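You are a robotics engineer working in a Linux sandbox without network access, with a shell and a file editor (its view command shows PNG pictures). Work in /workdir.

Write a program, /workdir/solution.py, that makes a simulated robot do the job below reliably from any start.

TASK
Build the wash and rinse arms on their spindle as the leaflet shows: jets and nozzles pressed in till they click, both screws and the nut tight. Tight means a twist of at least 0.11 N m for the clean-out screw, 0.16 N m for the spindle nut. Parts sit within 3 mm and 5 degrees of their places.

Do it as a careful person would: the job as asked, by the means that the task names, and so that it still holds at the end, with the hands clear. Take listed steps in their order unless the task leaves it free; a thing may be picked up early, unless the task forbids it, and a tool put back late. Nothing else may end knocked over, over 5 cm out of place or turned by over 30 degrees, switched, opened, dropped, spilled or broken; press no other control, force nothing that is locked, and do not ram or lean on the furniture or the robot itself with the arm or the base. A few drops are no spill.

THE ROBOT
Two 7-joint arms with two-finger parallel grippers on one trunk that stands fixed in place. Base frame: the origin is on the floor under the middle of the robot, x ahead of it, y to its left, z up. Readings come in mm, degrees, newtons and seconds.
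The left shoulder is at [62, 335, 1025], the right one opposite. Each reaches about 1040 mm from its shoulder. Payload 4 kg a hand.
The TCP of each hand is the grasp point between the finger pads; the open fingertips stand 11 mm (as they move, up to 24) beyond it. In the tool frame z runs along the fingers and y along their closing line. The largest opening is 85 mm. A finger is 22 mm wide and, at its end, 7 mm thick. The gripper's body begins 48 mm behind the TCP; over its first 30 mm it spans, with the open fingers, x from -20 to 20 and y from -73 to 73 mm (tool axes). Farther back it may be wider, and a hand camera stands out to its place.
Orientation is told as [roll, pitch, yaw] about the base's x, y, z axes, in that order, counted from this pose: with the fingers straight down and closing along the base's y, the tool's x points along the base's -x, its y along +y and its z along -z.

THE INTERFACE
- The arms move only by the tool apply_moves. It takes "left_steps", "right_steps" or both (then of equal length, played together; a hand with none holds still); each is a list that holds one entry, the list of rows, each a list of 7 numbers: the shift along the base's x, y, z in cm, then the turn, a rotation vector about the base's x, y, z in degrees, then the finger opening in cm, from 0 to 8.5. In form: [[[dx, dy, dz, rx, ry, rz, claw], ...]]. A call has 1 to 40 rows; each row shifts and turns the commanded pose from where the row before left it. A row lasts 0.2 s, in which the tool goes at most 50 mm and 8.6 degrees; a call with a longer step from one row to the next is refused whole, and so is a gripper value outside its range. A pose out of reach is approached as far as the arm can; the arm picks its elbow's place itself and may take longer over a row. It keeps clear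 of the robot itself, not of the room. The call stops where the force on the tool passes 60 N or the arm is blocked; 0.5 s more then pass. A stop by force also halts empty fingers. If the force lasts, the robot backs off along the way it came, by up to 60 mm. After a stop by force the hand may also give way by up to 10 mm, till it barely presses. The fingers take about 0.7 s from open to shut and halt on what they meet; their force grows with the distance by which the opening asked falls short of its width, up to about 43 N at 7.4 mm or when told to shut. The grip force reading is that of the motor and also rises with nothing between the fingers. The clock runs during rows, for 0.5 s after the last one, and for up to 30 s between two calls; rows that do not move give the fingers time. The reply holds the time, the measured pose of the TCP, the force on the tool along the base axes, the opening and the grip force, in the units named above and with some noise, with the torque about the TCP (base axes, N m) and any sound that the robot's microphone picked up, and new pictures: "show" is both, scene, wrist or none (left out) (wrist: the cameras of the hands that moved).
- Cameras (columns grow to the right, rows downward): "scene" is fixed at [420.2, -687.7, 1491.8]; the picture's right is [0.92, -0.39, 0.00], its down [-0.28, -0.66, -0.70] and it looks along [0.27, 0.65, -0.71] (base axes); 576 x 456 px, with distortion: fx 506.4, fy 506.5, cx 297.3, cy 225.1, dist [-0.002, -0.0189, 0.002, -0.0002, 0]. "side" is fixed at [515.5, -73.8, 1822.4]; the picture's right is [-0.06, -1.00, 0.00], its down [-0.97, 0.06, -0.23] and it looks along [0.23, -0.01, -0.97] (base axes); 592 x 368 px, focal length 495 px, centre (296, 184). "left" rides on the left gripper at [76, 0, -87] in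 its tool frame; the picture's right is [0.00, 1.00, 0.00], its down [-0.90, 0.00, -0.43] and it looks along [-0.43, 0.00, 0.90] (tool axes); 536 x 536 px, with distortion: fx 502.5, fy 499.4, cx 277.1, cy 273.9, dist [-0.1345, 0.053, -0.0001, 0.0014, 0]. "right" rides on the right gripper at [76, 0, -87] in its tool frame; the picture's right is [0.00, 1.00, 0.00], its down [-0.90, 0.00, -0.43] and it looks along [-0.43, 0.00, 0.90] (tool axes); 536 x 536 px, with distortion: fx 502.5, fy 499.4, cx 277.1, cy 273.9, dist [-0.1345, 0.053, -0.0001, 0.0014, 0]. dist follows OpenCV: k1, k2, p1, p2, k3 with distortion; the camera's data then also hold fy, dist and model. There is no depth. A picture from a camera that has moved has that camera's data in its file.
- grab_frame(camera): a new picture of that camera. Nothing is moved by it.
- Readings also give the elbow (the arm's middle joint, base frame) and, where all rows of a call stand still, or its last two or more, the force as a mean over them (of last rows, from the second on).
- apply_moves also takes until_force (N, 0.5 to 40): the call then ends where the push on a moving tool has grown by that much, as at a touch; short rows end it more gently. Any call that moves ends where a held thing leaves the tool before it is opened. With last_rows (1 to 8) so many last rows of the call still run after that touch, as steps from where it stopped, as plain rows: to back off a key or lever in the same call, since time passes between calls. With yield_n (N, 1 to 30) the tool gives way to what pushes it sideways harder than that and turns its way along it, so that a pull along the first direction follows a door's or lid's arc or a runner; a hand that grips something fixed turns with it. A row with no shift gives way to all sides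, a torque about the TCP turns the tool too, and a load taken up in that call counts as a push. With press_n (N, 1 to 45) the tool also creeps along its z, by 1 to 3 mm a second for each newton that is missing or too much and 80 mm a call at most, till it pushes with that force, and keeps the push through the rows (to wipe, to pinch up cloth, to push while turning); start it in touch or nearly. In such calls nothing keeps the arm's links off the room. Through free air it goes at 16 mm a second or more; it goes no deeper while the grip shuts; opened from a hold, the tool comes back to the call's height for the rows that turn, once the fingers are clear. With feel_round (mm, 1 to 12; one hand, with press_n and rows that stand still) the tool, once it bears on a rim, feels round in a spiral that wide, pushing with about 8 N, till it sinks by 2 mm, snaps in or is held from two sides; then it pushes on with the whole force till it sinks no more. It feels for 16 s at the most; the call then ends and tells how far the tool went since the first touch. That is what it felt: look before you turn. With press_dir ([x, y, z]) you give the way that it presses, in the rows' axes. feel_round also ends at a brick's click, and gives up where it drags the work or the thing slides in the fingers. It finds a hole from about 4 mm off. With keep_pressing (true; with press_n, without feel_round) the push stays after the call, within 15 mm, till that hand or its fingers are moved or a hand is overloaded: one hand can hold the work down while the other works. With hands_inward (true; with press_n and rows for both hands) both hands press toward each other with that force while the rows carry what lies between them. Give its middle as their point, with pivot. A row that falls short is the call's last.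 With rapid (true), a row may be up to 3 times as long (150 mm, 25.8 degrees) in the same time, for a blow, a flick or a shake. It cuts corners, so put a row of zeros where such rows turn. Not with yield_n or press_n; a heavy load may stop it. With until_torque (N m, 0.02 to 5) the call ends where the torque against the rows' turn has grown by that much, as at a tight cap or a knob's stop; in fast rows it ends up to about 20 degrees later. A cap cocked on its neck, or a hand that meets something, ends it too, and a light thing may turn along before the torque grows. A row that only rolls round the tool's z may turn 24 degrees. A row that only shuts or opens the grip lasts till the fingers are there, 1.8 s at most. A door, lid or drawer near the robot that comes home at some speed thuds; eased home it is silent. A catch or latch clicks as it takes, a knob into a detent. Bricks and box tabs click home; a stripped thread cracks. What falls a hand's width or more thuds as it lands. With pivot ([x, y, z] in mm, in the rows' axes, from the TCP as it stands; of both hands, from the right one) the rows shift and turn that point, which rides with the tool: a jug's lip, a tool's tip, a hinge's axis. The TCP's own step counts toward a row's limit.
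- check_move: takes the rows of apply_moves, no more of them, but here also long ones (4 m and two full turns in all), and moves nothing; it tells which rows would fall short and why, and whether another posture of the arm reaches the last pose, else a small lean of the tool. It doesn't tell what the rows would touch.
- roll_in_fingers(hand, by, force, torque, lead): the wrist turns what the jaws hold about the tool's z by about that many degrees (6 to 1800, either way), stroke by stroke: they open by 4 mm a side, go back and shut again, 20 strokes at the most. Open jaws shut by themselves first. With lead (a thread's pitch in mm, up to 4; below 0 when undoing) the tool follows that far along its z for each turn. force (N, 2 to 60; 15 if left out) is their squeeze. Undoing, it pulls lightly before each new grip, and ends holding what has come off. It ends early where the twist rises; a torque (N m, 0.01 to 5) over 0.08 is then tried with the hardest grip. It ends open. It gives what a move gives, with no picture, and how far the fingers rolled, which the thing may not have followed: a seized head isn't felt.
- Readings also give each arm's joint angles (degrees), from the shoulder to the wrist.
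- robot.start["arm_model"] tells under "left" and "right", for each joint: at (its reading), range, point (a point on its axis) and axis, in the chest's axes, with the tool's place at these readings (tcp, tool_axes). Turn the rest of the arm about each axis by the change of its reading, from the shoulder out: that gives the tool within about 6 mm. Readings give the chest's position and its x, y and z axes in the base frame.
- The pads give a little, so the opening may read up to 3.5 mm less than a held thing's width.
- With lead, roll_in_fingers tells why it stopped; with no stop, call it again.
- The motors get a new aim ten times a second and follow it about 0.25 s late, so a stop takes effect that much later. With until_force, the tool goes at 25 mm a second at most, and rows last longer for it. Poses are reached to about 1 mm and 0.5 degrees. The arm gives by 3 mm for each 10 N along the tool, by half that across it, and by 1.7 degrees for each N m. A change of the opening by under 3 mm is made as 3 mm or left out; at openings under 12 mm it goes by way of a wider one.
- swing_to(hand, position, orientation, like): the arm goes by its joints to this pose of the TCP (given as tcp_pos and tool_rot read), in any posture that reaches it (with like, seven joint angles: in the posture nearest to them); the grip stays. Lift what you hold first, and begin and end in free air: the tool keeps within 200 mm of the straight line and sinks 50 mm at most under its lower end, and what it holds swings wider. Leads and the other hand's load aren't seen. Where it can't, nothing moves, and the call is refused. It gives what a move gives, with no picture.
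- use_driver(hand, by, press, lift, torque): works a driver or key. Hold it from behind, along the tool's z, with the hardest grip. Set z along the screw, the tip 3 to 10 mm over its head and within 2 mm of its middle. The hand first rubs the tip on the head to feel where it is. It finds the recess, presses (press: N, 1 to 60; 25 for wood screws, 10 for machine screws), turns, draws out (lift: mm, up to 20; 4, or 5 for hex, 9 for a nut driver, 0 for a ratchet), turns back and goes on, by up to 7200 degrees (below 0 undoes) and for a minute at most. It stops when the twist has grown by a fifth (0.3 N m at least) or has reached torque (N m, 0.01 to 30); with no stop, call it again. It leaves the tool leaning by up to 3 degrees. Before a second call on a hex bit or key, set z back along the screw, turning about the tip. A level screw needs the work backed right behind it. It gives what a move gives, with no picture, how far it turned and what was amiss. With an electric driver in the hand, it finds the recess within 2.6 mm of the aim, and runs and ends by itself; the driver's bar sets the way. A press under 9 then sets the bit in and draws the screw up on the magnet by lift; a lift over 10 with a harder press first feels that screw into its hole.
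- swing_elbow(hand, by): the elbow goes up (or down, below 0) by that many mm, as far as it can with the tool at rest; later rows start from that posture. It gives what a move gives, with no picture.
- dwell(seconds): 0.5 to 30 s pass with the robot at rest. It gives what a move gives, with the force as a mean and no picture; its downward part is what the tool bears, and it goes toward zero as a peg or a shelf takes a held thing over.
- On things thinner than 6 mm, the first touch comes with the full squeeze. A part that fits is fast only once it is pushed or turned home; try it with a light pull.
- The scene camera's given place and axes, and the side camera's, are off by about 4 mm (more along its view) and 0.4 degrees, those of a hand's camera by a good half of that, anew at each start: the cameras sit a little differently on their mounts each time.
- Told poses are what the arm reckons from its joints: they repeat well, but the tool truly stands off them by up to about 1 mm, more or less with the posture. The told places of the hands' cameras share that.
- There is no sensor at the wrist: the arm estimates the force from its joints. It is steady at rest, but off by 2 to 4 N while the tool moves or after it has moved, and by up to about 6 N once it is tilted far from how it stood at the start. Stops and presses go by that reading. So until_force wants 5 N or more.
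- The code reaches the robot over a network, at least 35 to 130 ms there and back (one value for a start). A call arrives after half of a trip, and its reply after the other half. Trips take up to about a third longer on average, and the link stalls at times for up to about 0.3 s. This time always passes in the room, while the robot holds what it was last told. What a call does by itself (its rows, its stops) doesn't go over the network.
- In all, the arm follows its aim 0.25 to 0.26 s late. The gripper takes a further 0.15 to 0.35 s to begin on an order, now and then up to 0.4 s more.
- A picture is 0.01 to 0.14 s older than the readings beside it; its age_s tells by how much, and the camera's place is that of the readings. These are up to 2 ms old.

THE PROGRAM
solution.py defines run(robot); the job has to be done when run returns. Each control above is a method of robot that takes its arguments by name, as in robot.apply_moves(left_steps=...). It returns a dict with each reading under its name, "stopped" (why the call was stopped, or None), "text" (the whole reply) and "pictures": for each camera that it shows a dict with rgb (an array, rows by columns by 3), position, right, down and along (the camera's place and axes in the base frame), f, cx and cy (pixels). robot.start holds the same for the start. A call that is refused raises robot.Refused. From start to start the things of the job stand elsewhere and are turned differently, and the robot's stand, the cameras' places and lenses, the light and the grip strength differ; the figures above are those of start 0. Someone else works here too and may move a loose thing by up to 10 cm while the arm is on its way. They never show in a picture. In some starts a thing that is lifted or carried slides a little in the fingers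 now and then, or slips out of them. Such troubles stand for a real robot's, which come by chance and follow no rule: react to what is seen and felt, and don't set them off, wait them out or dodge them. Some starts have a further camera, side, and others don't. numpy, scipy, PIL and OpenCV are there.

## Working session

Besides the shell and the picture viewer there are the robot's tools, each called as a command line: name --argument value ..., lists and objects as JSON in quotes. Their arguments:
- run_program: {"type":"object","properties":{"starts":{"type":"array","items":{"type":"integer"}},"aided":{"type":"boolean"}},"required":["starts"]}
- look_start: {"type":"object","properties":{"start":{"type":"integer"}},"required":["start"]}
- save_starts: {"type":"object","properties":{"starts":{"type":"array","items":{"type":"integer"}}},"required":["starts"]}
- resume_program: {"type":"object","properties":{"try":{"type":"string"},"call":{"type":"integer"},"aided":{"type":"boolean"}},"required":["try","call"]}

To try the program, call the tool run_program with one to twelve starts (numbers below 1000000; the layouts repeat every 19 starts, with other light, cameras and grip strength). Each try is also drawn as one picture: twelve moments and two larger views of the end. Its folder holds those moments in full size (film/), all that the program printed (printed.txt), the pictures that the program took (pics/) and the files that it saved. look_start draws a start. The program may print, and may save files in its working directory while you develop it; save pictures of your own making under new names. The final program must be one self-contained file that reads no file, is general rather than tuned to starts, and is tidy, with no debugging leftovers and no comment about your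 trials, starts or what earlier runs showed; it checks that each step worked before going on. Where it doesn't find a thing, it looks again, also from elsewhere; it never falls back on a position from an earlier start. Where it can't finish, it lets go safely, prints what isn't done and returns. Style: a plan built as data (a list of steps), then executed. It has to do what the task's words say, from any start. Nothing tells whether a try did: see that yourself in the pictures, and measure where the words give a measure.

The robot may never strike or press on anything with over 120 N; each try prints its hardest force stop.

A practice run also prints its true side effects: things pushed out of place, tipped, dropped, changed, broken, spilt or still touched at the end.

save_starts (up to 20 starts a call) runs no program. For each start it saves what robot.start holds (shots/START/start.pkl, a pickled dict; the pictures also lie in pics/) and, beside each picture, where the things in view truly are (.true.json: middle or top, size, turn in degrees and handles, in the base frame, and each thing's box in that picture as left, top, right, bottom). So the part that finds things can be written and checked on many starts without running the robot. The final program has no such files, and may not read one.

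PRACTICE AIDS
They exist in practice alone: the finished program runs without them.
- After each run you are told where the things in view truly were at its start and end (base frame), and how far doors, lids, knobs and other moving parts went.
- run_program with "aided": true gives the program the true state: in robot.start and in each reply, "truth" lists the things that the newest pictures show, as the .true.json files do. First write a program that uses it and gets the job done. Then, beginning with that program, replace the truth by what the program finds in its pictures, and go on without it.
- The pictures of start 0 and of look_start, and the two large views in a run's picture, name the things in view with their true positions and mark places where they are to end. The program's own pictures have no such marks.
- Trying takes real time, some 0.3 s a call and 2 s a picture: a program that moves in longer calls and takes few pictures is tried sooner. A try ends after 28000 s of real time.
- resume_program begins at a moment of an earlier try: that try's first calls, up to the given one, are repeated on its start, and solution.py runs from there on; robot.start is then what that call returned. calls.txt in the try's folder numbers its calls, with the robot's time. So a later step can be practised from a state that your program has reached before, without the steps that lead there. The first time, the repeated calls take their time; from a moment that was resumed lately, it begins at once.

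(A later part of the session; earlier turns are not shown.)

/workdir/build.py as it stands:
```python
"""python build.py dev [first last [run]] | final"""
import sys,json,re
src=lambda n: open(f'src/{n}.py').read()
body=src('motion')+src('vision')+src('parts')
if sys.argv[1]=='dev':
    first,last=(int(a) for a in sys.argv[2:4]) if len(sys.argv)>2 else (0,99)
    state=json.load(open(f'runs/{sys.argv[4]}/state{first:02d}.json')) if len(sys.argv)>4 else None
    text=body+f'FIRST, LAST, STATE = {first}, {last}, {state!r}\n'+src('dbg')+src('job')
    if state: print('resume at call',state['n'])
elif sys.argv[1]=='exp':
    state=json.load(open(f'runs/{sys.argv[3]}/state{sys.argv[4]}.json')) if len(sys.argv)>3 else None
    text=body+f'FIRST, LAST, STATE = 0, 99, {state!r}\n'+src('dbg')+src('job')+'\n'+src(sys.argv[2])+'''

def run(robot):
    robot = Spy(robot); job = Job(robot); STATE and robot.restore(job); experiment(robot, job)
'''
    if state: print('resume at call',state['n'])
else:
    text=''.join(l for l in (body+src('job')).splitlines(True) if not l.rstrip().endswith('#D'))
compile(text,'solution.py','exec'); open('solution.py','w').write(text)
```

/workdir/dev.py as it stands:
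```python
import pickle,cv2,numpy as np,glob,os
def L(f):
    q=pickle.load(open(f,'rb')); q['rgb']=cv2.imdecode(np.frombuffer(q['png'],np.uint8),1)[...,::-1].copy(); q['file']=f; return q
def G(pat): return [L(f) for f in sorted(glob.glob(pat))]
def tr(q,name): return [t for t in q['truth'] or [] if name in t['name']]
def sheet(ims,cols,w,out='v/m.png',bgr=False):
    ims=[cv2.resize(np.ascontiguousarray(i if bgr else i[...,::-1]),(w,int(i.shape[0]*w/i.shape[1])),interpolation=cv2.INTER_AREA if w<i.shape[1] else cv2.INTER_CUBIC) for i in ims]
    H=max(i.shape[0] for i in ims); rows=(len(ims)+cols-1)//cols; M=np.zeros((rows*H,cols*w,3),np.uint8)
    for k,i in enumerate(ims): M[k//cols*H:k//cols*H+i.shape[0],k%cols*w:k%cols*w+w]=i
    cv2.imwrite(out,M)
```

```bash
cd /workdir && sed -n 380,720p src/job.py
```

```text
        toward = bearing(hand.shoulder - self.spindle)
        start = toward + way * ((way * (self.angles[arm] - toward) + 85) % 180 - 85)
        by = way * min(abs(by), 115 - way * (start - toward))
        z = arm.bar - 13

        def lead(angle):
            across = np.radians(angle - toward)
            return np.degrees(np.arcsin((12 * abs(np.sin(across)) + 7.5 * abs(np.cos(across)) + arm.breadth / 2) / radius))

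        first, last = start - way * (lead(start) + 7), start + by - way * lead(start + by)
        slow = way * max(way * last - 8, way * first)
        angles = [*np.arange(first, slow, way * 4), *np.arange(slow, last, way * 1.2), last]
        places = [at_height(self.spindle, z) + heading(angle) * radius + heading(toward) * 8 for angle in angles]
        rot = self.least_tilt(hand, places, toward + 180)
        path = [place - toe(rot, 0) for place in places]
        self.park(self.left)
        hand.travel(path[0] + UP * (NUT.seated + 5 - z), rot, opening=0)
        if hand.move((path[0], rot, 5), until_force=9):
            hand.move(*[(pos, rot, 45) for pos in path[1:]], until_force=14)
            self.angles[arm] += by
        back = -way * heading(bearing(hand.pos + toe(rot, 0) - self.spindle) + 90) * 5
        hand.go((hand.aim + back, None, 5), (at_height(hand.aim + back, 945), None, 20))
        self.survey()

    def turn(self, arm, angle, tolerance, period=360):
        """Turn an arm till its first half points that way (with a period of 180, either half)."""
        for _ in range(7):
            if abs(wrap(angle - self.angles[arm], period)) <= tolerance:
                return
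            self.push_round(arm, wrap(angle - self.angles[arm], period))
        raise Trouble(f'the {arm.name} does not turn as it should')

    def present(self, arm, half):
        self.turn(arm, self.working_angle(arm) - 180 * half, 10)

    # ---- screws, jets and nozzles

    def over_hole(self, part, half, radius):
        """Bring the held part right over its hole. Gives the hole's place."""
        hand, arm = self.right, part.arm
        azimuth = bearing(self.spindle - hand.shoulder)
        if arm is RINSE_ARM:
            azimuth = bearing(self.spindle + heading(self.working_angle(arm)) * radius - hand.shoulder)
        rot = lean(azimuth, part.tilt)
        nadir = (rot @ (CAMERA - hand.hold)) * [1, 1, 0]
        for _ in range(3):
            outward = heading(self.angles[arm] + 180 * half)
            hole = at_height(self.spindle, arm.bar) + outward * radius
            hand.travel(hand.carrying(hole + UP * (30 + part.height) - nadir, rot), rot)
            self.robot.tag = 'hole'  #D
            view = hand.look()
            self.check_hold(hand, view)
            hub, angle, score = view.fit(arm.marks, at_height(self.spindle, arm.seated), self.angles[arm], reach=2.5, swing=12, step=0.8)
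            guess = at_height(hub, arm.bar) + heading(angle + 180 * half) * radius
            hole, _, hole_score = view.fit(part.hole, guess, reach=2, step=0.3)
            log('hole', hub.round(1), round(angle, 1), round(score, 2), hole.round(2), (hole - guess).round(1), round(hole_score, 2))  #D
            self.robot.show(arm.name)  #D
            if score < 0.2 or hole_score < 0.2:
                raise Moved(f'the hole for the {part.name} is not to be seen')
            self.angles[arm] = angle
            if gap(hole, view.eye) < 10:
                hand.go((hand.carrying(hole + UP * (22 + part.height), rot), rot, 20))
                hand.settle(hand.carrying(hole + UP * (3 + part.height), rot), rot, 0.3)
                log('miss', (hand.held_top() - hole).round(2))  #D
                return hole
        raise Trouble(f'the {part.name} does not come over its hole')

    def enter(self, part, half, radius):
        """Set a part from the mat into its hole, as deep as it goes freely."""
        hand, arm = self.right, part.arm
        if not hand.part:
            self.present(arm, half)
        if arm is WASH_ARM:
            self.park(self.left)
        elif not self.steadied:
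            self.steady(arm, 1 - half)
        self.take(hand, part)
        hole = self.over_hole(part, half, radius)
        hand.clicked = False
        expected = arm.bar + part.height - part.free - arm.dip * radius
        hand.move((hand.aim + UP * (expected - 3 - hand.held_top()[2]), None, 2))
        short = hand.held_top()[2] - expected
        log('entered', round(short, 1), (hand.held_top() - hole).round(1), hand.force)  #D
        self.robot.tag = 'entered'; hand.look(); self.robot.show(part.name, arm.name, near=hole)  #D
        slack = max(part.free - 1.5, 3.5)
        if short > slack or part.free < slack:      # a short way in cannot be told from standing on the rim
            self.feel_in(hand, 2, force=9)
            log('felt', round(hand.held_top()[2] - expected, 1), (hand.held_top() - hole).round(1), hand.force)  #D
        if hand.held_top()[2] - expected > slack:
            self.reject(part, 'does not enter its hole')
        self.spot = at_height(hole, part.seated) + heading(self.angles[arm] + 180 * half)

    def reject(self, part, why):
        """Take a screw, jet or nozzle back to the mat, to be gripped anew."""
        self.spot = None
        self.right.go((self.right.aim + UP * 40, None, 8))
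        self.put_back(self.right)
        raise Lost(self.right, part, why)

    def press(self, hand, most):
        """Press down in steps, keeping over the spot, till it clicks or the force is reached. Then ease off."""
        start, total, spot = hand.aim, np.zeros(3), self.spot
        down = -UP - hand.rot[:, 2] * [0.5, 0.5, 0]     # a leaning hand creeps forward under load
        while not (hand.clicked or hand.stopped) and hand.force[2] < min(most, 26) and total[2] > -40 and hand.held_top()[2] > spot[2] - 14:
            mend = np.clip(hand.force * 0.3 - (hand.held_top() - spot) * 1.5, -2, 2) * [1, 1, 0]
            hand.play([np.concatenate([down * 4 + mend, np.zeros(3)])])
            total = total + down * 4 + mend
        hand.aim = hand.pos if hand.stopped else start + total
        if not hand.clicked and 22 < hand.force[2] < most - 8:
            hand.play([np.zeros(6)] * 10, press_n=most, press_dir=unit(total).tolist())
            hand.aim, hand.aim_rot = hand.pos, hand.rot
        log('pressed', hand.clicked, hand.force, (hand.held_top() - spot).round(1))  #D
        hand.move((at_height(start, hand.pos[2] + 1), None, 8))

    def plug(self, part, half, radius):
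        """Set a jet or a nozzle into its hole and press it till it clicks: in the grip, then with the shut fingertips."""
        hand = self.right
        if self.spot is None:
            self.enter(part, half, radius)
        spot = self.spot
        if hand.part:
            self.press(hand, 26)
            self.robot.tag = 'pressed'; hand.look(); self.robot.show(part.name, part.arm.name, near=spot)  #D
            if not hand.clicked:
                self.check_hold(hand)
                if gap(hand.held_top(), spot) > 3.5:
                    self.reject(part, 'has tipped in the fingers')
            self.let_go(hand, 22)
        if not hand.clicked:
            rot = self.least_tilt(hand, [spot], bearing(hand.rot[:, 0]))
            hand.hold = toe(rot, 0) @ rot
            hand.go((hand.carrying(spot + UP * 14, rot), rot, 10), opening=0)
            hand.move((hand.carrying(spot - UP * (1 + part.arm.dip * radius)), None, 2))
            self.press(hand, 45)
            gone = hand.held_top()[2] < spot[2] - 6 - part.arm.dip * radius
            hand.go((hand.aim + UP * 30, None, 10))
            if gone and not hand.clicked:
                self.spot = None
                raise Lost(hand, part, 'has left its hole')
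        self.robot.tag = 'done'; hand.look(); self.robot.show(part.name, part.arm.name, near=spot)  #D
        log('CLICKED', hand.clicked)  #D
        if not hand.clicked:
            raise Trouble(f'the {part.name} does not click')
        self.spot = None

    def steady(self, arm, half):
        """Hold a half of the arm with the left hand, so that it stays put."""
        hand = self.left
        self.park(self.right)
        for z in (arm.bar + 45, arm.bar + 20):
            angle = self.angles[arm] + 180 * half
            rot = lean(angle + 180, 35)
            grasp = at_height(self.spindle, arm.bar - 12) + heading(angle) * 85 - toe(rot, arm.breadth)
            hand.travel(grasp + UP * (z - arm.bar + 12), rot, opening=arm.breadth + 24)
            self.robot.tag = 'bar'  #D
            hub, angle, score = hand.look().fit(arm.marks, at_height(self.spindle, arm.seated), self.angles[arm], reach=2.5, swing=8, step=0.8)
            log('bar', hub.round(1), round(angle, 1), round(score, 2))  #D
            if score < 0.25:
                raise Moved(f'the {arm.name} is not where it was')
            self.angles[arm] = angle
        rot = lean(angle + 180 * half + 180, 35)
        grasp = at_height(hub, arm.bar - 12) + heading(angle + 180 * half) * 85 - toe(rot, arm.breadth)
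        hand.move((grasp, rot, 5), until_force=8)
        self.steadied = True
        hand.go(opening=0)
        if abs(hand.width - arm.breadth) > 3:
            self.park(hand)
            raise Trouble(f'the {arm.name} is not in the fingers')

    def stand_back(self):
        self.park(self.right)
        self.park(self.left)

    def screw_in(self, half):
        """Stand a screw in its hole, take it from straight above and turn it tight."""
        hand = self.right
        if self.spot is None:
            self.enter(SCREW, half, 126)
        hand.part = None
        hand.go(opening=SCREW.diameter + 12)
        rot = lean(bearing(self.spindle - hand.shoulder), 0)
        hand.go((self.spot - UP * 10 - toe(rot, SCREW.diameter), rot, 5))
        self.robot.tag = 'stood'; hand.look(); self.robot.show(SCREW.name, WASH_ARM.name, near=self.spot)  #D
        turned_by = 0
        for _ in range(3):
            hand.call('roll_in_fingers', by=1440, force=15, torque=0.25, lead=SCREW.pitch)
            turned_by += hand.reply['fingers rolled']
            if hand.stopped:
                break
        tight = 'twist' in (hand.stopped or '')
        log('SCREW', turned_by, hand.stopped)  #D
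        hand.opening = hand.width
        hand.go((hand.aim + UP * 70, None, 20))
        self.unwind(hand)
        self.robot.show(SCREW.name, near=self.spot)  #D
        if not tight:
            raise Trouble('the clean-out screw does not get tight')
        self.spot = None

    def unwind(self, hand):
        """Roll the tool about its own axis till the last joint is near its middle."""
        by = hand.reply[hand.side + '_joint angles'][6] * (-1 if hand.side == 'left' else 1)
        count = int(abs(by) // 22 + 1)
        hand.play([np.concatenate([np.zeros(3), hand.rot[:, 2] * by / count])] * count)
        hand.aim, hand.aim_rot = hand.pos, hand.rot

    # ---- the nut

    def set_nut(self):
        """Set the nut on the spindle's stud, down to where its thread begins."""
        hand = self.left
        self.take(hand, NUT)
        self.over_spindle(hand, aside=32)
        short = self.lower(hand, NUT.seated, 2, limit=6)
        log('nut entered', round(short, 1))  #D
        if short > 12:
            self.feel_in(hand, 3)
            log('nut felt', hand.held_top().round(1))  #D
        if not 5 < hand.held_top()[2] - NUT.seated < 12:
            hand.go((hand.aim + UP * 40, None, 10))
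            raise Trouble('the spindle nut does not go onto its stud')
        hand.part = None

    def tighten_nut(self):
        """Turn the nut down, stroke by stroke, till two strokes have ended on a rising twist."""
        hand = self.left
        top, middle = hand.held_top(), bearing(self.spindle - hand.shoulder)

        def pose(angle, sunk=0.0):
            rot = lean(angle, NUT.tilt)
            return hand.carrying(top - UP * sunk, rot), rot

        def stroke(to, pitch):
            start = bearing(hand.aim_rot[:, 0])
            angles = np.linspace(start, to, int(abs(to - start) / 8) + 2)[1:]
            return [(*pose(angle, (start - angle) / 360 * pitch), 45) for angle in angles]

        half = max([10] + [a for a in range(15, 65, 5) if hand.span(*pose(middle + a)) < LONGEST_SPAN - 5])
        stops = 0
        while stops < 2 and top[2] > NUT.seated - 4:
            start = bearing(hand.rot[:, 0])
            hand.move(*stroke(middle - half, NUT.pitch), until_torque=0.6)
            top = top - UP * max(start - bearing(hand.rot[:, 0]), 10) / 360 * NUT.pitch
            stops = stops + 1 if hand.stopped and top[2] < NUT.seated + 1.5 else 0
            log('stroke', round(start - bearing(hand.rot[:, 0]), 1), top.round(1), stops)  #D
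            if stops < 2:
                hand.go(opening=NUT.diameter + 8)
                hand.go(*stroke(middle + half, 0))
                hand.go(opening=0)
        self.let_go(hand, 50)
        self.park(hand)
        if stops < 2:
            raise Failure('the spindle nut does not get tight')

    def swing_clear(self):
        self.turn(RINSE_ARM, self.working_angle(WASH_ARM), 25, 180)

    def line_up(self):
        """Turn both arms along the stand's plate, as the leaflet shows them: the lower one first, with the upper across it."""
        self.survey()
        for _ in range(7):
            by = wrap(self.plate - self.angles[WASH_ARM], 180)
            middle = self.angles[WASH_ARM] + by / 2 - np.sign(by) * 18
            self.turn(RINSE_ARM, middle + 90, max(8, 50 - abs(by) / 2), 180)
            by = wrap(self.plate - self.angles[WASH_ARM], 180)
            if abs(by) <= 2.5:
                return self.turn(RINSE_ARM, self.plate, 2.5, 180)
            self.push_round(WASH_ARM, by)
        raise Trouble('the arms do not line up')


def stacking(part):
    return [(f'slide the {part.name} down the spindle', Job.stack, part),
            (f'see the {part.name} on its seat', Job.see_stacked, part)]


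def screwing(half):
    return [('turn a clean-out screw tight into the wash arm', Job.screw_in, half),
            ('see where the wash arm points', Job.survey)]


def plugging(part, half, radii):
    return [(f'press a {part.name} into the {part.arm.name} till it clicks', Job.plug, part, half, radius) for radius in radii]


PLAN = [
    ('get ready', Job.wake),
    ('find the stand', Job.find_stand),
    *stacking(THRUST_WASHER), *stacking(BUSH), *stacking(WASH_ARM),
    *screwing(0), *screwing(1),
    *plugging(JET, 1, (44, 72, 100)), *plugging(JET, 0, (44, 72, 100)),
    *stacking(SPACER), *stacking(RINSE_ARM),
    *plugging(NOZZLE, 0, (58, 112)), ('let go of the rinse arm', Job.stand_back),
    *plugging(NOZZLE, 1, (58, 112)), ('let go of the rinse arm', Job.stand_back),
    ('swing the rinse arm clear of the mat', Job.swing_clear),
    *stacking(TOP_WASHER),
    ('set the spindle nut on', Job.set_nut),
    ('turn the spindle nut tight', Job.tighten_nut),
    ('line up the arms', Job.line_up),
    ('take the hands clear', Job.stand_back),
]


def carry_out(job, action, arguments):
    """Do one step; after a trouble, find again what has moved or got away, and try again."""
    moved = False
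    for attempt in range(ATTEMPTS):
        try:
            if moved:
                job.find_stand()
                moved = False
            for hand in (job.right, job.left):
                if hand.astray:
                    job.recover(hand, hand.astray)
            return action(job, *arguments)
        except Trouble as trouble:
            log('TROUBLE', trouble)  #D
            moved |= isinstance(trouble, Moved)
            if attempt == ATTEMPTS - 1:
                raise


def run(robot):
    robot = Spy(robot)  #D
    job = Job(robot)
    for number, (name, action, *arguments) in enumerate(PLAN):
        if robot.skip(job, number, name): continue  #D
        try:
            carry_out(job, action, arguments)
        except (Trouble, Failure, robot.Refused) as trouble:
            print(f'Stopped at {number}, because {trouble}.'); PLAN[number:] = []  #D
            print(f'Stopped, because {trouble}. Not done:', *(step[0] for step in PLAN[number:]), sep='\n- ')
            for hand in (job.right, job.left):
                with contextlib.suppress(Trouble, robot.Refused):
                    job.put_back(hand)
                    job.park(hand)
            return
    print('The arms are built.')
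```

```bash
cd /workdir && ls runs | tail -40 && cat lg.py && cat src/e5.py && ls runs/024_start104 | head -80 | tr '\n' ' ' && cat vt.py
```

```text
015_start0
016_start0
017_start0
018_start1
018_start10
018_start3
018_start6
019_start3
020_start3
021_start3
022_start3
023_start3
024_start100
024_start101
024_start102
024_start103
024_start104
024_start105
024_start106
024_start107
025_start200
025_start201
025_start202
025_start203
025_start204
025_start205
025_start206
025_start207
026_start102
027_start102
028_start210
028_start211
028_start212
028_start213
029_start214
029_start215
029_start216
029_start217
029_start218
029_start219
import sys,re
"""lg.py run [from step] [to step] [all]"""
run=sys.argv[1]; a=int(sys.argv[2]) if len(sys.argv)>2 else 0; b=int(sys.argv[3]) if len(sys.argv)>3 else 99; full=len(sys.argv)>4
step=0
for l in open(f'runs/{run}/log.txt'):
    if l.startswith('==='): step=int(l.split()[1])
    if not a<=step<=b: continue
    if re.match(r' \d+ [lr] ',l) and not full and not any(k in l for k in ('STOP','TOUCH','heard','roll','reach')): continue
    l=re.sub(r'np\.float64\(([^)]*)\)',r'\1',l); l=re.sub(r'array\(([^)]*)\)',r'\1',l); l=re.sub(r'(\.\d\d)\d+',r'\1',l); l=re.sub(r' +',' ',l).replace(', ',',').replace("'",'')
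    print(l.rstrip()[:230])
def experiment(robot, job):
    hand = job.right
    rot = hand.aim_rot
    start = hand.pos + [-0.4, -1.0, 0]
    def above(a, b):
        hand.move((hand.aim + UP * (start[2] + 5 - hand.aim[2]), None, 3))
        hand.aim = hand.pos
        job.check_hold(hand)
        hand.settle(start + [a, b, 3.5], rot, 0.3)
        return hand.pos.copy()
    for mode in ('wiggle', 'feel'):
      for a, b in [(0, 0), (1.7, 0), (-1.7, 0), (0, 1.7), (0, -1.7), (1.8, 1.8)]:
        p = above(a, b)
        if mode == 'wiggle':
            low = hand.aim - UP * 8.5
            spiral = [low + heading(a) * r for a, r in zip(np.arange(17) * 60, np.interp(np.arange(17), [0, 4, 12, 16], [0, 2.2, 2.2, 0]))]
            hand.move((low, None, 2), *[(q, None, 9) for q in spiral])
        else:
            hand.move((hand.aim - UP * 5, None, 2))
            hand.play([np.zeros(6)] * 3, press_n=9, press_dir=[0, 0, -1], feel_round=2.5)
            hand.aim, hand.aim_rot = hand.pos, hand.rot
        log('PROBE', mode, a, b, 'above', (p - start).round(1), 'down', (hand.pos - start).round(1), hand.force)
    above(0, 0)
calls.txt film film.png log.txt p003_r_calib.pkl p005_r_calib.pkl p008_l_calib.pkl p010_l_calib.pkl p012_r_stand.pkl p014_l_survey.pkl p016_l_near.pkl p021_l_held.pkl p024_l_tip.pkl p030_l_placed.pkl p032_l_survey.pkl p034_l_near.pkl p040_l_tip.pkl p042_l_survey.pkl p044_l_near.pkl p049_l_held.pkl p051_l_tip.pkl p059_l_placed.pkl p061_l_survey.pkl p063_l_near.pkl p068_l_held.pkl p070_l_tip.pkl p076_l_placed.pkl p083_r_arm.pkl p085_r_survey.pkl p087_r_near.pkl p092_r_held.pkl p094_r_hole.pkl p101_r_entered.pkl p104_r_stood.pkl p110_r_arm.pkl p116_r_arm.pkl p122_r_arm.pkl p124_r_survey.pkl p126_r_near.pkl p131_r_held.pkl p133_r_hole.pkl p140_r_entered.pkl p143_r_stood.pkl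 p149_r_arm.pkl p151_r_survey.pkl p153_r_near.pkl p158_r_held.pkl p160_r_hole.pkl p165_r_entered.pkl p172_r_pressed.pkl p175_r_done.pkl p177_r_survey.pkl p179_r_near.pkl p184_r_held.pkl p186_r_hole.pkl p190_r_entered.pkl p193_r_hole.pkl p200_r_entered.pkl p206_r_pressed.pkl p209_r_done.pkl p211_r_survey.pkl p213_r_near.pkl p218_r_held.pkl p220_r_hole.pkl p224_r_entered.pkl p232_r_pressed.pkl p235_r_done.pkl p241_r_arm.pkl p247_r_arm.pkl p249_r_survey.pkl p251_r_near.pkl p256_r_held.pkl p258_r_hole.pkl p262_r_entered.pkl p270_r_pressed.pkl p273_r_done.pkl p275_r_survey.pkl p277_r_near.pkl p282_r_held.pkl p284_r_hole.pkl from dev import *
import types
src=''.join(open(f'src/{n}.py').read() for n in ('motion','vision','parts'))
exec(src)
SH={}
def hand_of(q):
    s=q['cam']; st=q['state']; h=types.SimpleNamespace()
    h.pos=np.array(st[s+'_tcp_pos'],float); h.rot=Rotation.from_euler('xyz',st[s+'_tool_rot'],degrees=True).as_matrix()@np.diag([-1.,1,-1]); h.width=st[s+'_grip_width']
    h.part=None; h.camera_shift=SH.get((os.path.dirname(q['file']),s),np.zeros(3)); return h
def V(q): return View(q,hand_of(q))
def draw(v,pts,c=None,half=None,zoom=6,col=(0,255,0)):
    u,r=v.project(pts)
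    if c is None: cu,cr=(u.min()+u.max())/2,(r.min()+r.max())/2
    else: cu,cr=[float(a) for a in v.project(np.array(c,float))]
    if half is None: half=max(u.max()-u.min(),r.max()-r.min())/2+8
    z=400/(2*half); M=np.array([[z,0,200-z*cu],[0,z,200-z*cr]])
    im=cv2.warpAffine(v.rgb,M,(400,400),flags=cv2.INTER_CUBIC).clip(0,255).astype(np.uint8)
    for a,b in zip(u,r): cv2.circle(im,(int(round(200+z*(a-cu))),int(round(200+z*(b-cr)))),1,col,-1)
    return im
RUNS=sorted(glob.glob('runs/01[34]_start*'),key=lambda s:int(s.split('start')[1]))
def Q(run,tag): return G(f'{run}/p*_{tag}.pkl')[0]
def calib(q):
    v=View(q,types.SimpleNamespace(**{**hand_of(q).__dict__,'camera_shift':np.zeros(3)}))
    p,a,s=v.fit(turned(pad_marks(85.2),v.rot),v.tcp,reach=8,rise=9,step=1.0,hide=False); return (v.tcp-p)@v.rot
if os.path.exists('v/sh.pkl'): SH.update(pickle.load(open('v/sh.pkl','rb')))
else:
    for run in RUNS:
        for s in ('left','right'): SH[run,s]=np.mean([calib(Q(run,s[0]+t)) for t in ('_survey','_survey2')],0)
    pickle.dump(SH,open('v/sh.pkl','wb'))
import json
def RUN(run):
    st=json.load(open(sorted(glob.glob(f'{run}/state*.json'))[-1]))
    for s,h in zip(('left','right'),st['hands']): SH[run,s]=np.array(h['camera_shift'])
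    return run
```

View /workdir/start0/pics/000_scene.png

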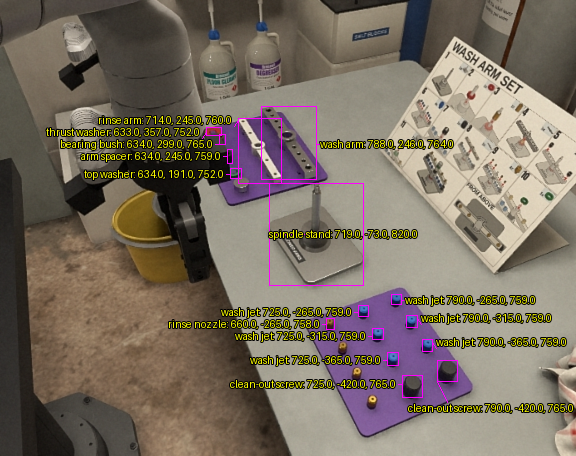

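```bash
cd /workdir && python build.py dev && (python -m pyflakes solution.py 2>&1 | head; python -c "import pylint" 2>&1 | tail -1); grep -n "===" runs/024_start104/log.txt | tail -12
```

```text
python3.13: No module named pyflakes
ModuleNotFoundError: No module named 'pylint'
543:=== 25 see the arm spacer on its seat call 359 t=693.0
549:=== 26 slide the rinse arm down the spindle call 361 t=694.6
580:=== 27 see the rinse arm on its seat call 382 t=755.4
589:=== 28 set a rinse nozzle into the rinse arm call 384 t=757.1
636:=== 29 press the rinse nozzle till it clicks call 416 t=802.3
652:=== 30 set a rinse nozzle into the rinse arm call 427 t=810.2
678:=== 31 press the rinse nozzle till it clicks call 444 t=829.5
696:=== 32 let go of the rinse arm call 457 t=839.4
701:=== 33 set a rinse nozzle into the rinse arm call 461 t=847.6
758:=== 34 press the rinse nozzle till it clicks call 497 t=910.2
809:=== 35 set a rinse nozzle into the rinse arm call 538 t=944.8
834:=== 36 press the rinse nozzle till it clicks call 554 t=963.3
```

run_program --starts '[300,301,302,303,304,305,306,307]' --aided true

```text
start 300: the program ran to its end; ended at 1512 s after 774 calls; force stops 0; side effects: none; picture: runs/030_start300/film.png
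truly, at the start (base frame, mm): spindle stand middle [765.0, -54.0, 820.0], turned -99.0 degrees; thrust washer middle [621.0, 369.0, 752.0], turned -88.0 degrees; bearing bush middle [623.0, 311.0, 765.0], turned -88.0 degrees; wash arm middle [779.0, 262.0, 764.0], turned -88.0 degrees; arm spacer middle [625.0, 257.0, 759.0], turned -88.0 degrees; rinse arm middle [705.0, 260.0, 760.0], turned -88.0 degrees; top washer middle [627.0, 203.0, 752.0], turned -88.0 degrees; clean-out screw middle [790.0, -420.0, 765.0], turned -90.0 degrees; clean-out screw middle [725.0, -420.0, 765.0], turned -90.0 degrees; wash jet middle [790.0, -265.0, 759.0], turned -90.0 degrees; wash jet middle [790.0, -315.0, 759.0], turned -90.0 degrees; wash jet middle [790.0, -365.0, 759.0], turned -90.0 degrees; wash jet middle [725.0, -265.0, 759.0], turned -90.0 degrees; wash jet middle [725.0, -315.0, 759.0], turned -90.0 degrees; wash jet middle [725.0, -365.0, 759.0], turned -90.0 degrees; rinse nozzle middle [660.0, -265.0, 758.0], turned -90.0 degrees
truly, at the end (base frame, mm): spindle stand middle [765.0, -54.0, 820.0], turned -99.0 degrees; thrust washer middle [764.0, -54.0, 790.0], turned -79.0 degrees; bearing bush middle [764.0, -54.0, 812.0], turned -79.0 degrees; wash arm middle [765.0, -54.0, 811.0], turned 82.0 degrees; arm spacer middle [764.0, -54.0, 840.0], turned -93.0 degrees; rinse arm middle [764.0, -54.0, 863.0], turned -168.0 degrees; top washer middle [764.0, -54.0, 879.0], turned -129.0 degrees; clean-out screw middle [747.0, -179.0, 827.0], turned 4.0 degrees; clean-out screw middle [782.0, 71.0, 827.0], turned 170.0 degrees; wash jet middle [751.0, -153.0, 824.0], turned -10.0 degrees; wash jet middle [759.0, -98.0, 824.0], turned -23.0 degrees; wash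 jet middle [755.0, -126.0, 824.0], turned -10.0 degrees; wash jet middle [771.0, -11.0, 824.0], turned 170.0 degrees; rinse nozzle middle [655.0, -77.0, 874.0], turned -179.0 degrees; rinse nozzle middle [874.0, -31.0, 874.0], turned -1.0 degrees; rinse nozzle middle [821.0, -42.0, 874.0], turned 3.0 degrees
Stopped at 33, because the stand is not where it was.
Stopped, because the stand is not where it was. Not done:

start 301: the program ran to its end; ended at 1391 s after 699 calls; force stops 0; side effects: none; picture: runs/030_start301/film.png
truly, at the start (base frame, mm): spindle stand middle [733.0, -50.0, 820.0], turned -109.0 degrees; thrust washer middle [627.0, 379.0, 752.0], turned -86.0 degrees; bearing bush middle [631.0, 321.0, 765.0], turned -86.0 degrees; wash arm middle [788.0, 277.0, 764.0], turned -86.0 degrees; arm spacer middle [634.0, 267.0, 759.0], turned -86.0 degrees; rinse arm middle [714.0, 272.0, 760.0], turned -86.0 degrees; top washer middle [638.0, 213.0, 752.0], turned -86.0 degrees; clean-out screw middle [790.0, -420.0, 765.0], turned -90.0 degrees; clean-out screw middle [725.0, -420.0, 765.0], turned -90.0 degrees; wash jet middle [790.0, -265.0, 759.0], turned -90.0 degrees; wash jet middle [790.0, -315.0, 759.0], turned -90.0 degrees; wash jet middle [790.0, -365.0, 759.0], turned -90.0 degrees; wash jet middle [725.0, -265.0, 759.0], turned -90.0 degrees; wash jet middle [725.0, -315.0, 759.0], turned -90.0 degrees; wash jet middle [725.0, -365.0, 759.0], turned -90.0 degrees; rinse nozzle middle [660.0, -265.0, 758.0], turned -90.0 degrees
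truly, at the end (base frame, mm): spindle stand middle [734.0, -50.0, 820.0], turned -109.0 degrees; thrust washer middle [733.0, -49.0, 790.0], turned -92.0 degrees; bearing bush middle [734.0, -49.0, 812.0], turned -83.0 degrees; wash arm middle [734.0, -50.0, 811.0], turned 71.0 degrees; arm spacer middle [733.0, -50.0, 840.0], turned -128.0 degrees; rinse arm middle [733.0, -50.0, 863.0], turned 71.0 degrees; top washer middle [733.0, -50.0, 879.0], turned 110.0 degrees; clean-out screw middle [776.0, 69.0, 827.0], turned 158.0 degrees; clean-out screw middle [692.0, -169.0, 827.0], turned -11.0 degrees; wash jet middle [710.0, -118.0, 824.0], turned -20.0 degrees; wash jet middle [719.0, -92.0, 824.0], turned -32.0 degrees; wash jet middle [701.0, -144.0, 824.0], turned -19.0 degrees; wash jet middle [767.0, 44.0, 824.0], turned 161.0 degrees; wash jet middle [748.0, -9.0, 824.0], turned 160.0 degrees; wash jet middle [758.0, 18.0, 824.0], turned 159.0 degrees; rinse nozzle middle [715.0, -105.0, 874.0], turned -117.0 degrees
The arms are built.

start 302: the program ran to its end; ended at 1338 s after 698 calls; force stops 0; side effects: none; picture: runs/030_start302/film.png
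truly, at the start (base frame, mm): spindle stand middle [749.0, -112.0, 820.0], turned -81.0 degrees; thrust washer middle [686.0, 386.0, 752.0], turned -108.0 degrees; bearing bush middle [668.0, 331.0, 765.0], turned -108.0 degrees; wash arm middle [798.0, 232.0, 764.0], turned -108.0 degrees; arm spacer middle [652.0, 280.0, 759.0], turned -108.0 degrees; rinse arm middle [728.0, 255.0, 760.0], turned -108.0 degrees; top washer middle [635.0, 229.0, 752.0], turned -108.0 degrees; clean-out screw middle [790.0, -420.0, 765.0], turned -90.0 degrees; clean-out screw middle [725.0, -420.0, 765.0], turned -90.0 degrees; wash jet middle [790.0, -265.0, 759.0], turned -90.0 degrees; wash jet middle [790.0, -315.0, 759.0], turned -90.0 degrees; wash jet middle [790.0, -365.0, 759.0], turned -90.0 degrees; wash jet middle [725.0, -265.0, 759.0], turned -90.0 degrees; wash jet middle [725.0, -315.0, 759.0], turned -90.0 degrees; wash jet middle [725.0, -365.0, 759.0], turned -90.0 degrees; rinse nozzle middle [660.0, -265.0, 758.0], turned -90.0 degrees
truly, at the end (base frame, mm): spindle stand middle [749.0, -112.0, 820.0], turned -81.0 degrees; thrust washer middle [749.0, -111.0, 790.0], turned -140.0 degrees; bearing bush middle [750.0, -112.0, 812.0], turned -137.0 degrees; wash arm middle [750.0, -112.0, 811.0], turned -80.0 degrees; arm spacer middle [749.0, -112.0, 840.0], turned -143.0 degrees; rinse arm middle [750.0, -112.0, 863.0], turned 100.0 degrees; top washer middle [750.0, -112.0, 879.0], turned -60.0 degrees; clean-out screw middle [729.0, 12.0, 827.0], turned -172.0 degrees; clean-out screw middle [772.0, -236.0, 827.0], turned 8.0 degrees; wash jet middle [767.0, -211.0, 824.0], turned 15.0 degrees; wash jet middle [758.0, -155.0, 824.0], turned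 14.0 degrees; wash jet middle [763.0, -183.0, 824.0], turned 15.0 degrees; wash jet middle [733.0, -14.0, 824.0], turned -169.0 degrees; wash jet middle [743.0, -69.0, 824.0], turned -169.0 degrees; wash jet middle [738.0, -41.0, 824.0], turned -171.0 degrees; rinse nozzle middle [740.0, -55.0, 874.0], turned 83.0 degrees
The arms are built.

start 303: the program ran to its end; ended at 1361 s after 671 calls; force stops 0; side effects: none; picture: runs/030_start303/film.png
truly, at the start (base frame, mm): spindle stand middle [714.0, -90.0, 820.0], turned -82.0 degrees; thrust washer middle [747.0, 393.0, 752.0], turned -117.0 degrees; bearing bush middle [721.0, 342.0, 765.0], turned -117.0 degrees; wash arm middle [835.0, 224.0, 764.0], turned -117.0 degrees; arm spacer middle [697.0, 293.0, 759.0], turned -117.0 degrees; rinse arm middle [769.0, 257.0, 760.0], turned -117.0 degrees; top washer middle [673.0, 245.0, 752.0], turned -117.0 degrees; clean-out screw middle [790.0, -420.0, 765.0], turned -90.0 degrees; clean-out screw middle [725.0, -420.0, 765.0], turned -90.0 degrees; wash jet middle [790.0, -265.0, 759.0], turned -90.0 degrees; wash jet middle [790.0, -315.0, 759.0], turned -90.0 degrees; wash jet middle [790.0, -365.0, 759.0], turned -90.0 degrees; wash jet middle [725.0, -265.0, 759.0], turned -90.0 degrees; wash jet middle [725.0, -315.0, 759.0], turned -90.0 degrees; wash jet middle [725.0, -365.0, 759.0], turned -90.0 degrees; rinse nozzle middle [660.0, -265.0, 758.0], turned -90.0 degrees
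truly, at the end (base frame, mm): spindle stand middle [714.0, -90.0, 820.0], turned -82.0 degrees; thrust washer middle [714.0, -89.0, 790.0], turned -157.0 degrees; bearing bush middle [714.0, -90.0, 812.0], turned -165.0 degrees; wash arm middle [714.0, -90.0, 811.0], turned -81.0 degrees; arm spacer middle [714.0, -90.0, 840.0], turned -153.0 degrees; rinse arm middle [714.0, -90.0, 863.0], turned 99.0 degrees; top washer middle [714.0, -90.0, 879.0], turned -63.0 degrees; clean-out screw middle [694.0, 35.0, 827.0], turned -172.0 degrees; clean-out screw middle [734.0, -214.0, 827.0], turned 7.0 degrees; wash jet middle [726.0, -161.0, 824.0], turned 15.0 degrees; wash jet middle [721.0, -133.0, 824.0], turned 14.0 degrees; wash jet middle [730.0, -189.0, 824.0], turned 16.0 degrees; wash jet middle [703.0, -19.0, 824.0], turned -171.0 degrees; wash jet middle [707.0, -46.0, 824.0], turned -171.0 degrees; wash jet middle [699.0, 9.0, 824.0], turned -170.0 degrees; rinse nozzle middle [732.0, -200.0, 874.0], turned -96.0 degrees
The arms are built.

start 304: the program ran to its end; ended at 1382 s after 688 calls; force stops 0; side effects: none; picture: runs/030_start304/film.png
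truly, at the start (base frame, mm): spindle stand middle [719.0, -73.0, 820.0], turned -85.0 degrees; thrust washer middle [633.0, 357.0, 752.0], turned -90.0 degrees; bearing bush middle [634.0, 299.0, 765.0], turned -90.0 degrees; wash arm middle [788.0, 246.0, 764.0], turned -90.0 degrees; arm spacer middle [634.0, 245.0, 759.0], turned -90.0 degrees; rinse arm middle [714.0, 245.0, 760.0], turned -90.0 degrees; top washer middle [634.0, 191.0, 752.0], turned -90.0 degrees; clean-out screw middle [790.0, -420.0, 765.0], turned -90.0 degrees; clean-out screw middle [725.0, -420.0, 765.0], turned -90.0 degrees; wash jet middle [790.0, -265.0, 759.0], turned -90.0 degrees; wash jet middle [790.0, -315.0, 759.0], turned -90.0 degrees; wash jet middle [790.0, -365.0, 759.0], turned -90.0 degrees; wash jet middle [725.0, -265.0, 759.0], turned -90.0 degrees; wash jet middle [725.0, -315.0, 759.0], turned -90.0 degrees; wash jet middle [725.0, -365.0, 759.0], turned -90.0 degrees; rinse nozzle middle [660.0, -265.0, 758.0], turned -90.0 degrees
truly, at the end (base frame, mm): spindle stand middle [719.0, -73.0, 820.0], turned -85.0 degrees; thrust washer middle [719.0, -73.0, 790.0], turned -98.0 degrees; bearing bush middle [719.0, -73.0, 812.0], turned -74.0 degrees; wash arm middle [719.0, -73.0, 811.0], turned 96.0 degrees; arm spacer middle [719.0, -73.0, 840.0], turned -122.0 degrees; rinse arm middle [719.0, -73.0, 863.0], turned -84.0 degrees; top washer middle [719.0, -73.0, 879.0], turned -51.0 degrees; clean-out screw middle [706.0, 52.0, 827.0], turned -177.0 degrees; clean-out screw middle [733.0, -199.0, 827.0], turned 12.0 degrees; wash jet middle [727.0, -145.0, 824.0], turned 4.0 degrees; wash jet middle [724.0, -117.0, 824.0], turned 3.0 degrees; wash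 jet middle [730.0, -173.0, 824.0], turned 4.0 degrees; wash jet middle [709.0, 26.0, 824.0], turned 176.0 degrees; wash jet middle [715.0, -30.0, 824.0], turned -176.0 degrees; wash jet middle [712.0, -2.0, 824.0], turned -175.0 degrees; rinse nozzle middle [731.0, -184.0, 874.0], turned -98.0 degrees
The arms are built.

start 305: the program ran to its end; ended at 1027 s after 583 calls; force stops 0; side effects: none; picture: runs/030_start305/film.png
truly, at the start (base frame, mm): spindle stand middle [752.0, -86.0, 820.0], turned -55.0 degrees; thrust washer middle [613.0, 324.0, 752.0], turned -81.0 degrees; bearing bush middle [622.0, 267.0, 765.0], turned -81.0 degrees; wash arm middle [783.0, 237.0, 764.0], turned -81.0 degrees; arm spacer middle [631.0, 213.0, 759.0], turned -81.0 degrees; rinse arm middle [710.0, 226.0, 760.0], turned -81.0 degrees; top washer middle [639.0, 160.0, 752.0], turned -81.0 degrees; clean-out screw middle [790.0, -420.0, 765.0], turned -90.0 degrees; clean-out screw middle [725.0, -420.0, 765.0], turned -90.0 degrees; wash jet middle [790.0, -265.0, 759.0], turned -90.0 degrees; wash jet middle [790.0, -315.0, 759.0], turned -90.0 degrees; wash jet middle [790.0, -365.0, 759.0], turned -90.0 degrees; wash jet middle [725.0, -265.0, 759.0], turned -90.0 degrees; wash jet middle [725.0, -315.0, 759.0], turned -90.0 degrees; wash jet middle [725.0, -365.0, 759.0], turned -90.0 degrees; rinse nozzle middle [660.0, -265.0, 758.0], turned -90.0 degrees
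truly, at the end (base frame, mm): spindle stand middle [752.0, -86.0, 820.0], turned -55.0 degrees; thrust washer middle [752.0, -85.0, 790.0], turned -114.0 degrees; bearing bush middle [752.0, -85.0, 812.0], turned -112.0 degrees; wash arm middle [753.0, -85.0, 811.0], turned 15.0 degrees; arm spacer middle [752.0, -85.0, 840.0], turned -117.0 degrees; rinse arm middle [752.0, -85.0, 863.0], turned 116.0 degrees; top washer middle [639.0, 160.0, 752.0], turned -81.0 degrees; clean-out screw middle [874.0, -52.0, 827.0], turned 103.0 degrees; clean-out screw middle [631.0, -119.0, 827.0], turned -76.0 degrees; wash jet middle [683.0, -104.0, 824.0], turned -71.0 degrees; wash jet middle [710.0, -97.0, 824.0], turned -71.0 degrees; wash jet middle [656.0, -112.0, 824.0], turned -70.0 degrees; wash jet middle [849.0, -58.0, 824.0], turned 107.0 degrees; wash jet middle [795.0, -73.0, 824.0], turned 107.0 degrees; wash jet middle [822.0, -66.0, 824.0], turned 106.0 degrees; rinse nozzle middle [703.0, 15.0, 874.0], turned 101.0 degrees
Stopped at 26, because the rinse nozzle does not click.
Stopped, because the rinse nozzle does not click. Not done:

start 306: the program ran to its end; ended at 1117 s after 628 calls; force stops 0; side effects: wash arms nozzle on the floor; picture: runs/030_start306/film.png
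truly, at the start (base frame, mm): spindle stand middle [712.0, -83.0, 820.0], turned -56.0 degrees; thrust washer middle [653.0, 344.0, 752.0], turned -92.0 degrees; bearing bush middle [651.0, 286.0, 765.0], turned -92.0 degrees; wash arm middle [803.0, 226.0, 764.0], turned -92.0 degrees; arm spacer middle [649.0, 232.0, 759.0], turned -92.0 degrees; rinse arm middle [729.0, 229.0, 760.0], turned -92.0 degrees; top washer middle [647.0, 178.0, 752.0], turned -92.0 degrees; clean-out screw middle [790.0, -420.0, 765.0], turned -90.0 degrees; clean-out screw middle [725.0, -420.0, 765.0], turned -90.0 degrees; wash jet middle [790.0, -265.0, 759.0], turned -90.0 degrees; wash jet middle [790.0, -315.0, 759.0], turned -90.0 degrees; wash jet middle [790.0, -365.0, 759.0], turned -90.0 degrees; wash jet middle [725.0, -265.0, 759.0], turned -90.0 degrees; wash jet middle [725.0, -315.0, 759.0], turned -90.0 degrees; wash jet middle [725.0, -365.0, 759.0], turned -90.0 degrees; rinse nozzle middle [660.0, -265.0, 758.0], turned -90.0 degrees
truly, at the end (base frame, mm): spindle stand middle [712.0, -83.0, 820.0], turned -56.0 degrees; thrust washer middle [713.0, -83.0, 790.0], turned -94.0 degrees; bearing bush middle [713.0, -83.0, 812.0], turned -95.0 degrees; wash arm middle [713.0, -83.0, 811.0], turned 26.0 degrees; arm spacer middle [712.0, -83.0, 840.0], turned -127.0 degrees; rinse arm middle [712.0, -83.0, 863.0], turned 118.0 degrees; top washer middle [647.0, 178.0, 752.0], turned -92.0 degrees; clean-out screw middle [827.0, -28.0, 827.0], turned 114.0 degrees; clean-out screw middle [600.0, -137.0, 827.0], turned -67.0 degrees; wash jet middle [623.0, -126.0, 824.0], turned -69.0 degrees; wash jet middle [674.0, -102.0, 824.0], turned -68.0 degrees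; wash jet middle [648.0, -114.0, 824.0], turned -68.0 degrees; wash jet middle [778.0, -51.0, 824.0], turned 119.0 degrees; wash jet middle [753.0, -64.0, 824.0], turned 115.0 degrees; wash jet middle [804.0, -39.0, 824.0], turned 114.0 degrees; rinse nozzle middle [660.0, 16.0, 872.0], turned 102.0 degrees
Stopped at 26, because the rinse nozzle is not to be found.
Stopped, because the rinse nozzle is not to be found. Not done:

start 307: the program ran to its end; ended at 463 s after 146 calls; force stops 0; side effects: none; picture: runs/030_start307/film.png
truly, at the start (base frame, mm): spindle stand middle [729.0, -85.0, 820.0], turned -83.0 degrees; thrust washer middle [658.0, 345.0, 752.0], turned -90.0 degrees; bearing bush middle [657.0, 287.0, 765.0], turned -90.0 degrees; wash arm middle [811.0, 232.0, 764.0], turned -90.0 degrees; arm spacer middle [657.0, 233.0, 759.0], turned -90.0 degrees; rinse arm middle [737.0, 233.0, 760.0], turned -90.0 degrees; top washer middle [657.0, 179.0, 752.0], turned -90.0 degrees; clean-out screw middle [790.0, -420.0, 765.0], turned -90.0 degrees; clean-out screw middle [725.0, -420.0, 765.0], turned -90.0 degrees; wash jet middle [790.0, -265.0, 759.0], turned -90.0 degrees; wash jet middle [790.0, -315.0, 759.0], turned -90.0 degrees; wash jet middle [790.0, -365.0, 759.0], turned -90.0 degrees; wash jet middle [725.0, -265.0, 759.0], turned -90.0 degrees; wash jet middle [725.0, -315.0, 759.0], turned -90.0 degrees; wash jet middle [725.0, -365.0, 759.0], turned -90.0 degrees; rinse nozzle middle [660.0, -265.0, 758.0], turned -90.0 degrees
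truly, at the end (base frame, mm): spindle stand middle [729.0, -85.0, 820.0], turned -83.0 degrees; thrust washer middle [729.0, -85.0, 790.0], turned -122.0 degrees; bearing bush middle [811.0, 234.0, 781.0], turned -150.0 degrees; wash arm middle [812.0, 233.0, 801.0], turned -80.0 degrees; arm spacer middle [657.0, 233.0, 759.0], turned -90.0 degrees; rinse arm middle [737.0, 233.0, 760.0], turned -90.0 degrees; top washer middle [657.0, 179.0, 752.0], turned -90.0 degrees; clean-out screw middle [790.0, -420.0, 765.0], turned -90.0 degrees; clean-out screw middle [725.0, -420.0, 765.0], turned -90.0 degrees; wash jet middle [790.0, -265.0, 759.0], turned -90.0 degrees; wash jet middle [790.0, -315.0, 759.0], turned -90.0 degrees; wash jet middle [790.0, -365.0, 759.0], turned -90.0 degrees; wash jet middle [725.0, -265.0, 759.0], turned -90.0 degrees; wash jet middle [725.0, -315.0, 759.0], turned -90.0 degrees; wash jet middle [725.0, -365.0, 759.0], turned -90.0 degrees; rinse nozzle middle [660.0, -265.0, 758.0], turned -90.0 degrees
Stopped at 6, because the wash arm does not go down the spindle.
Stopped, because the wash arm does not go down the spindle. Not done:
```

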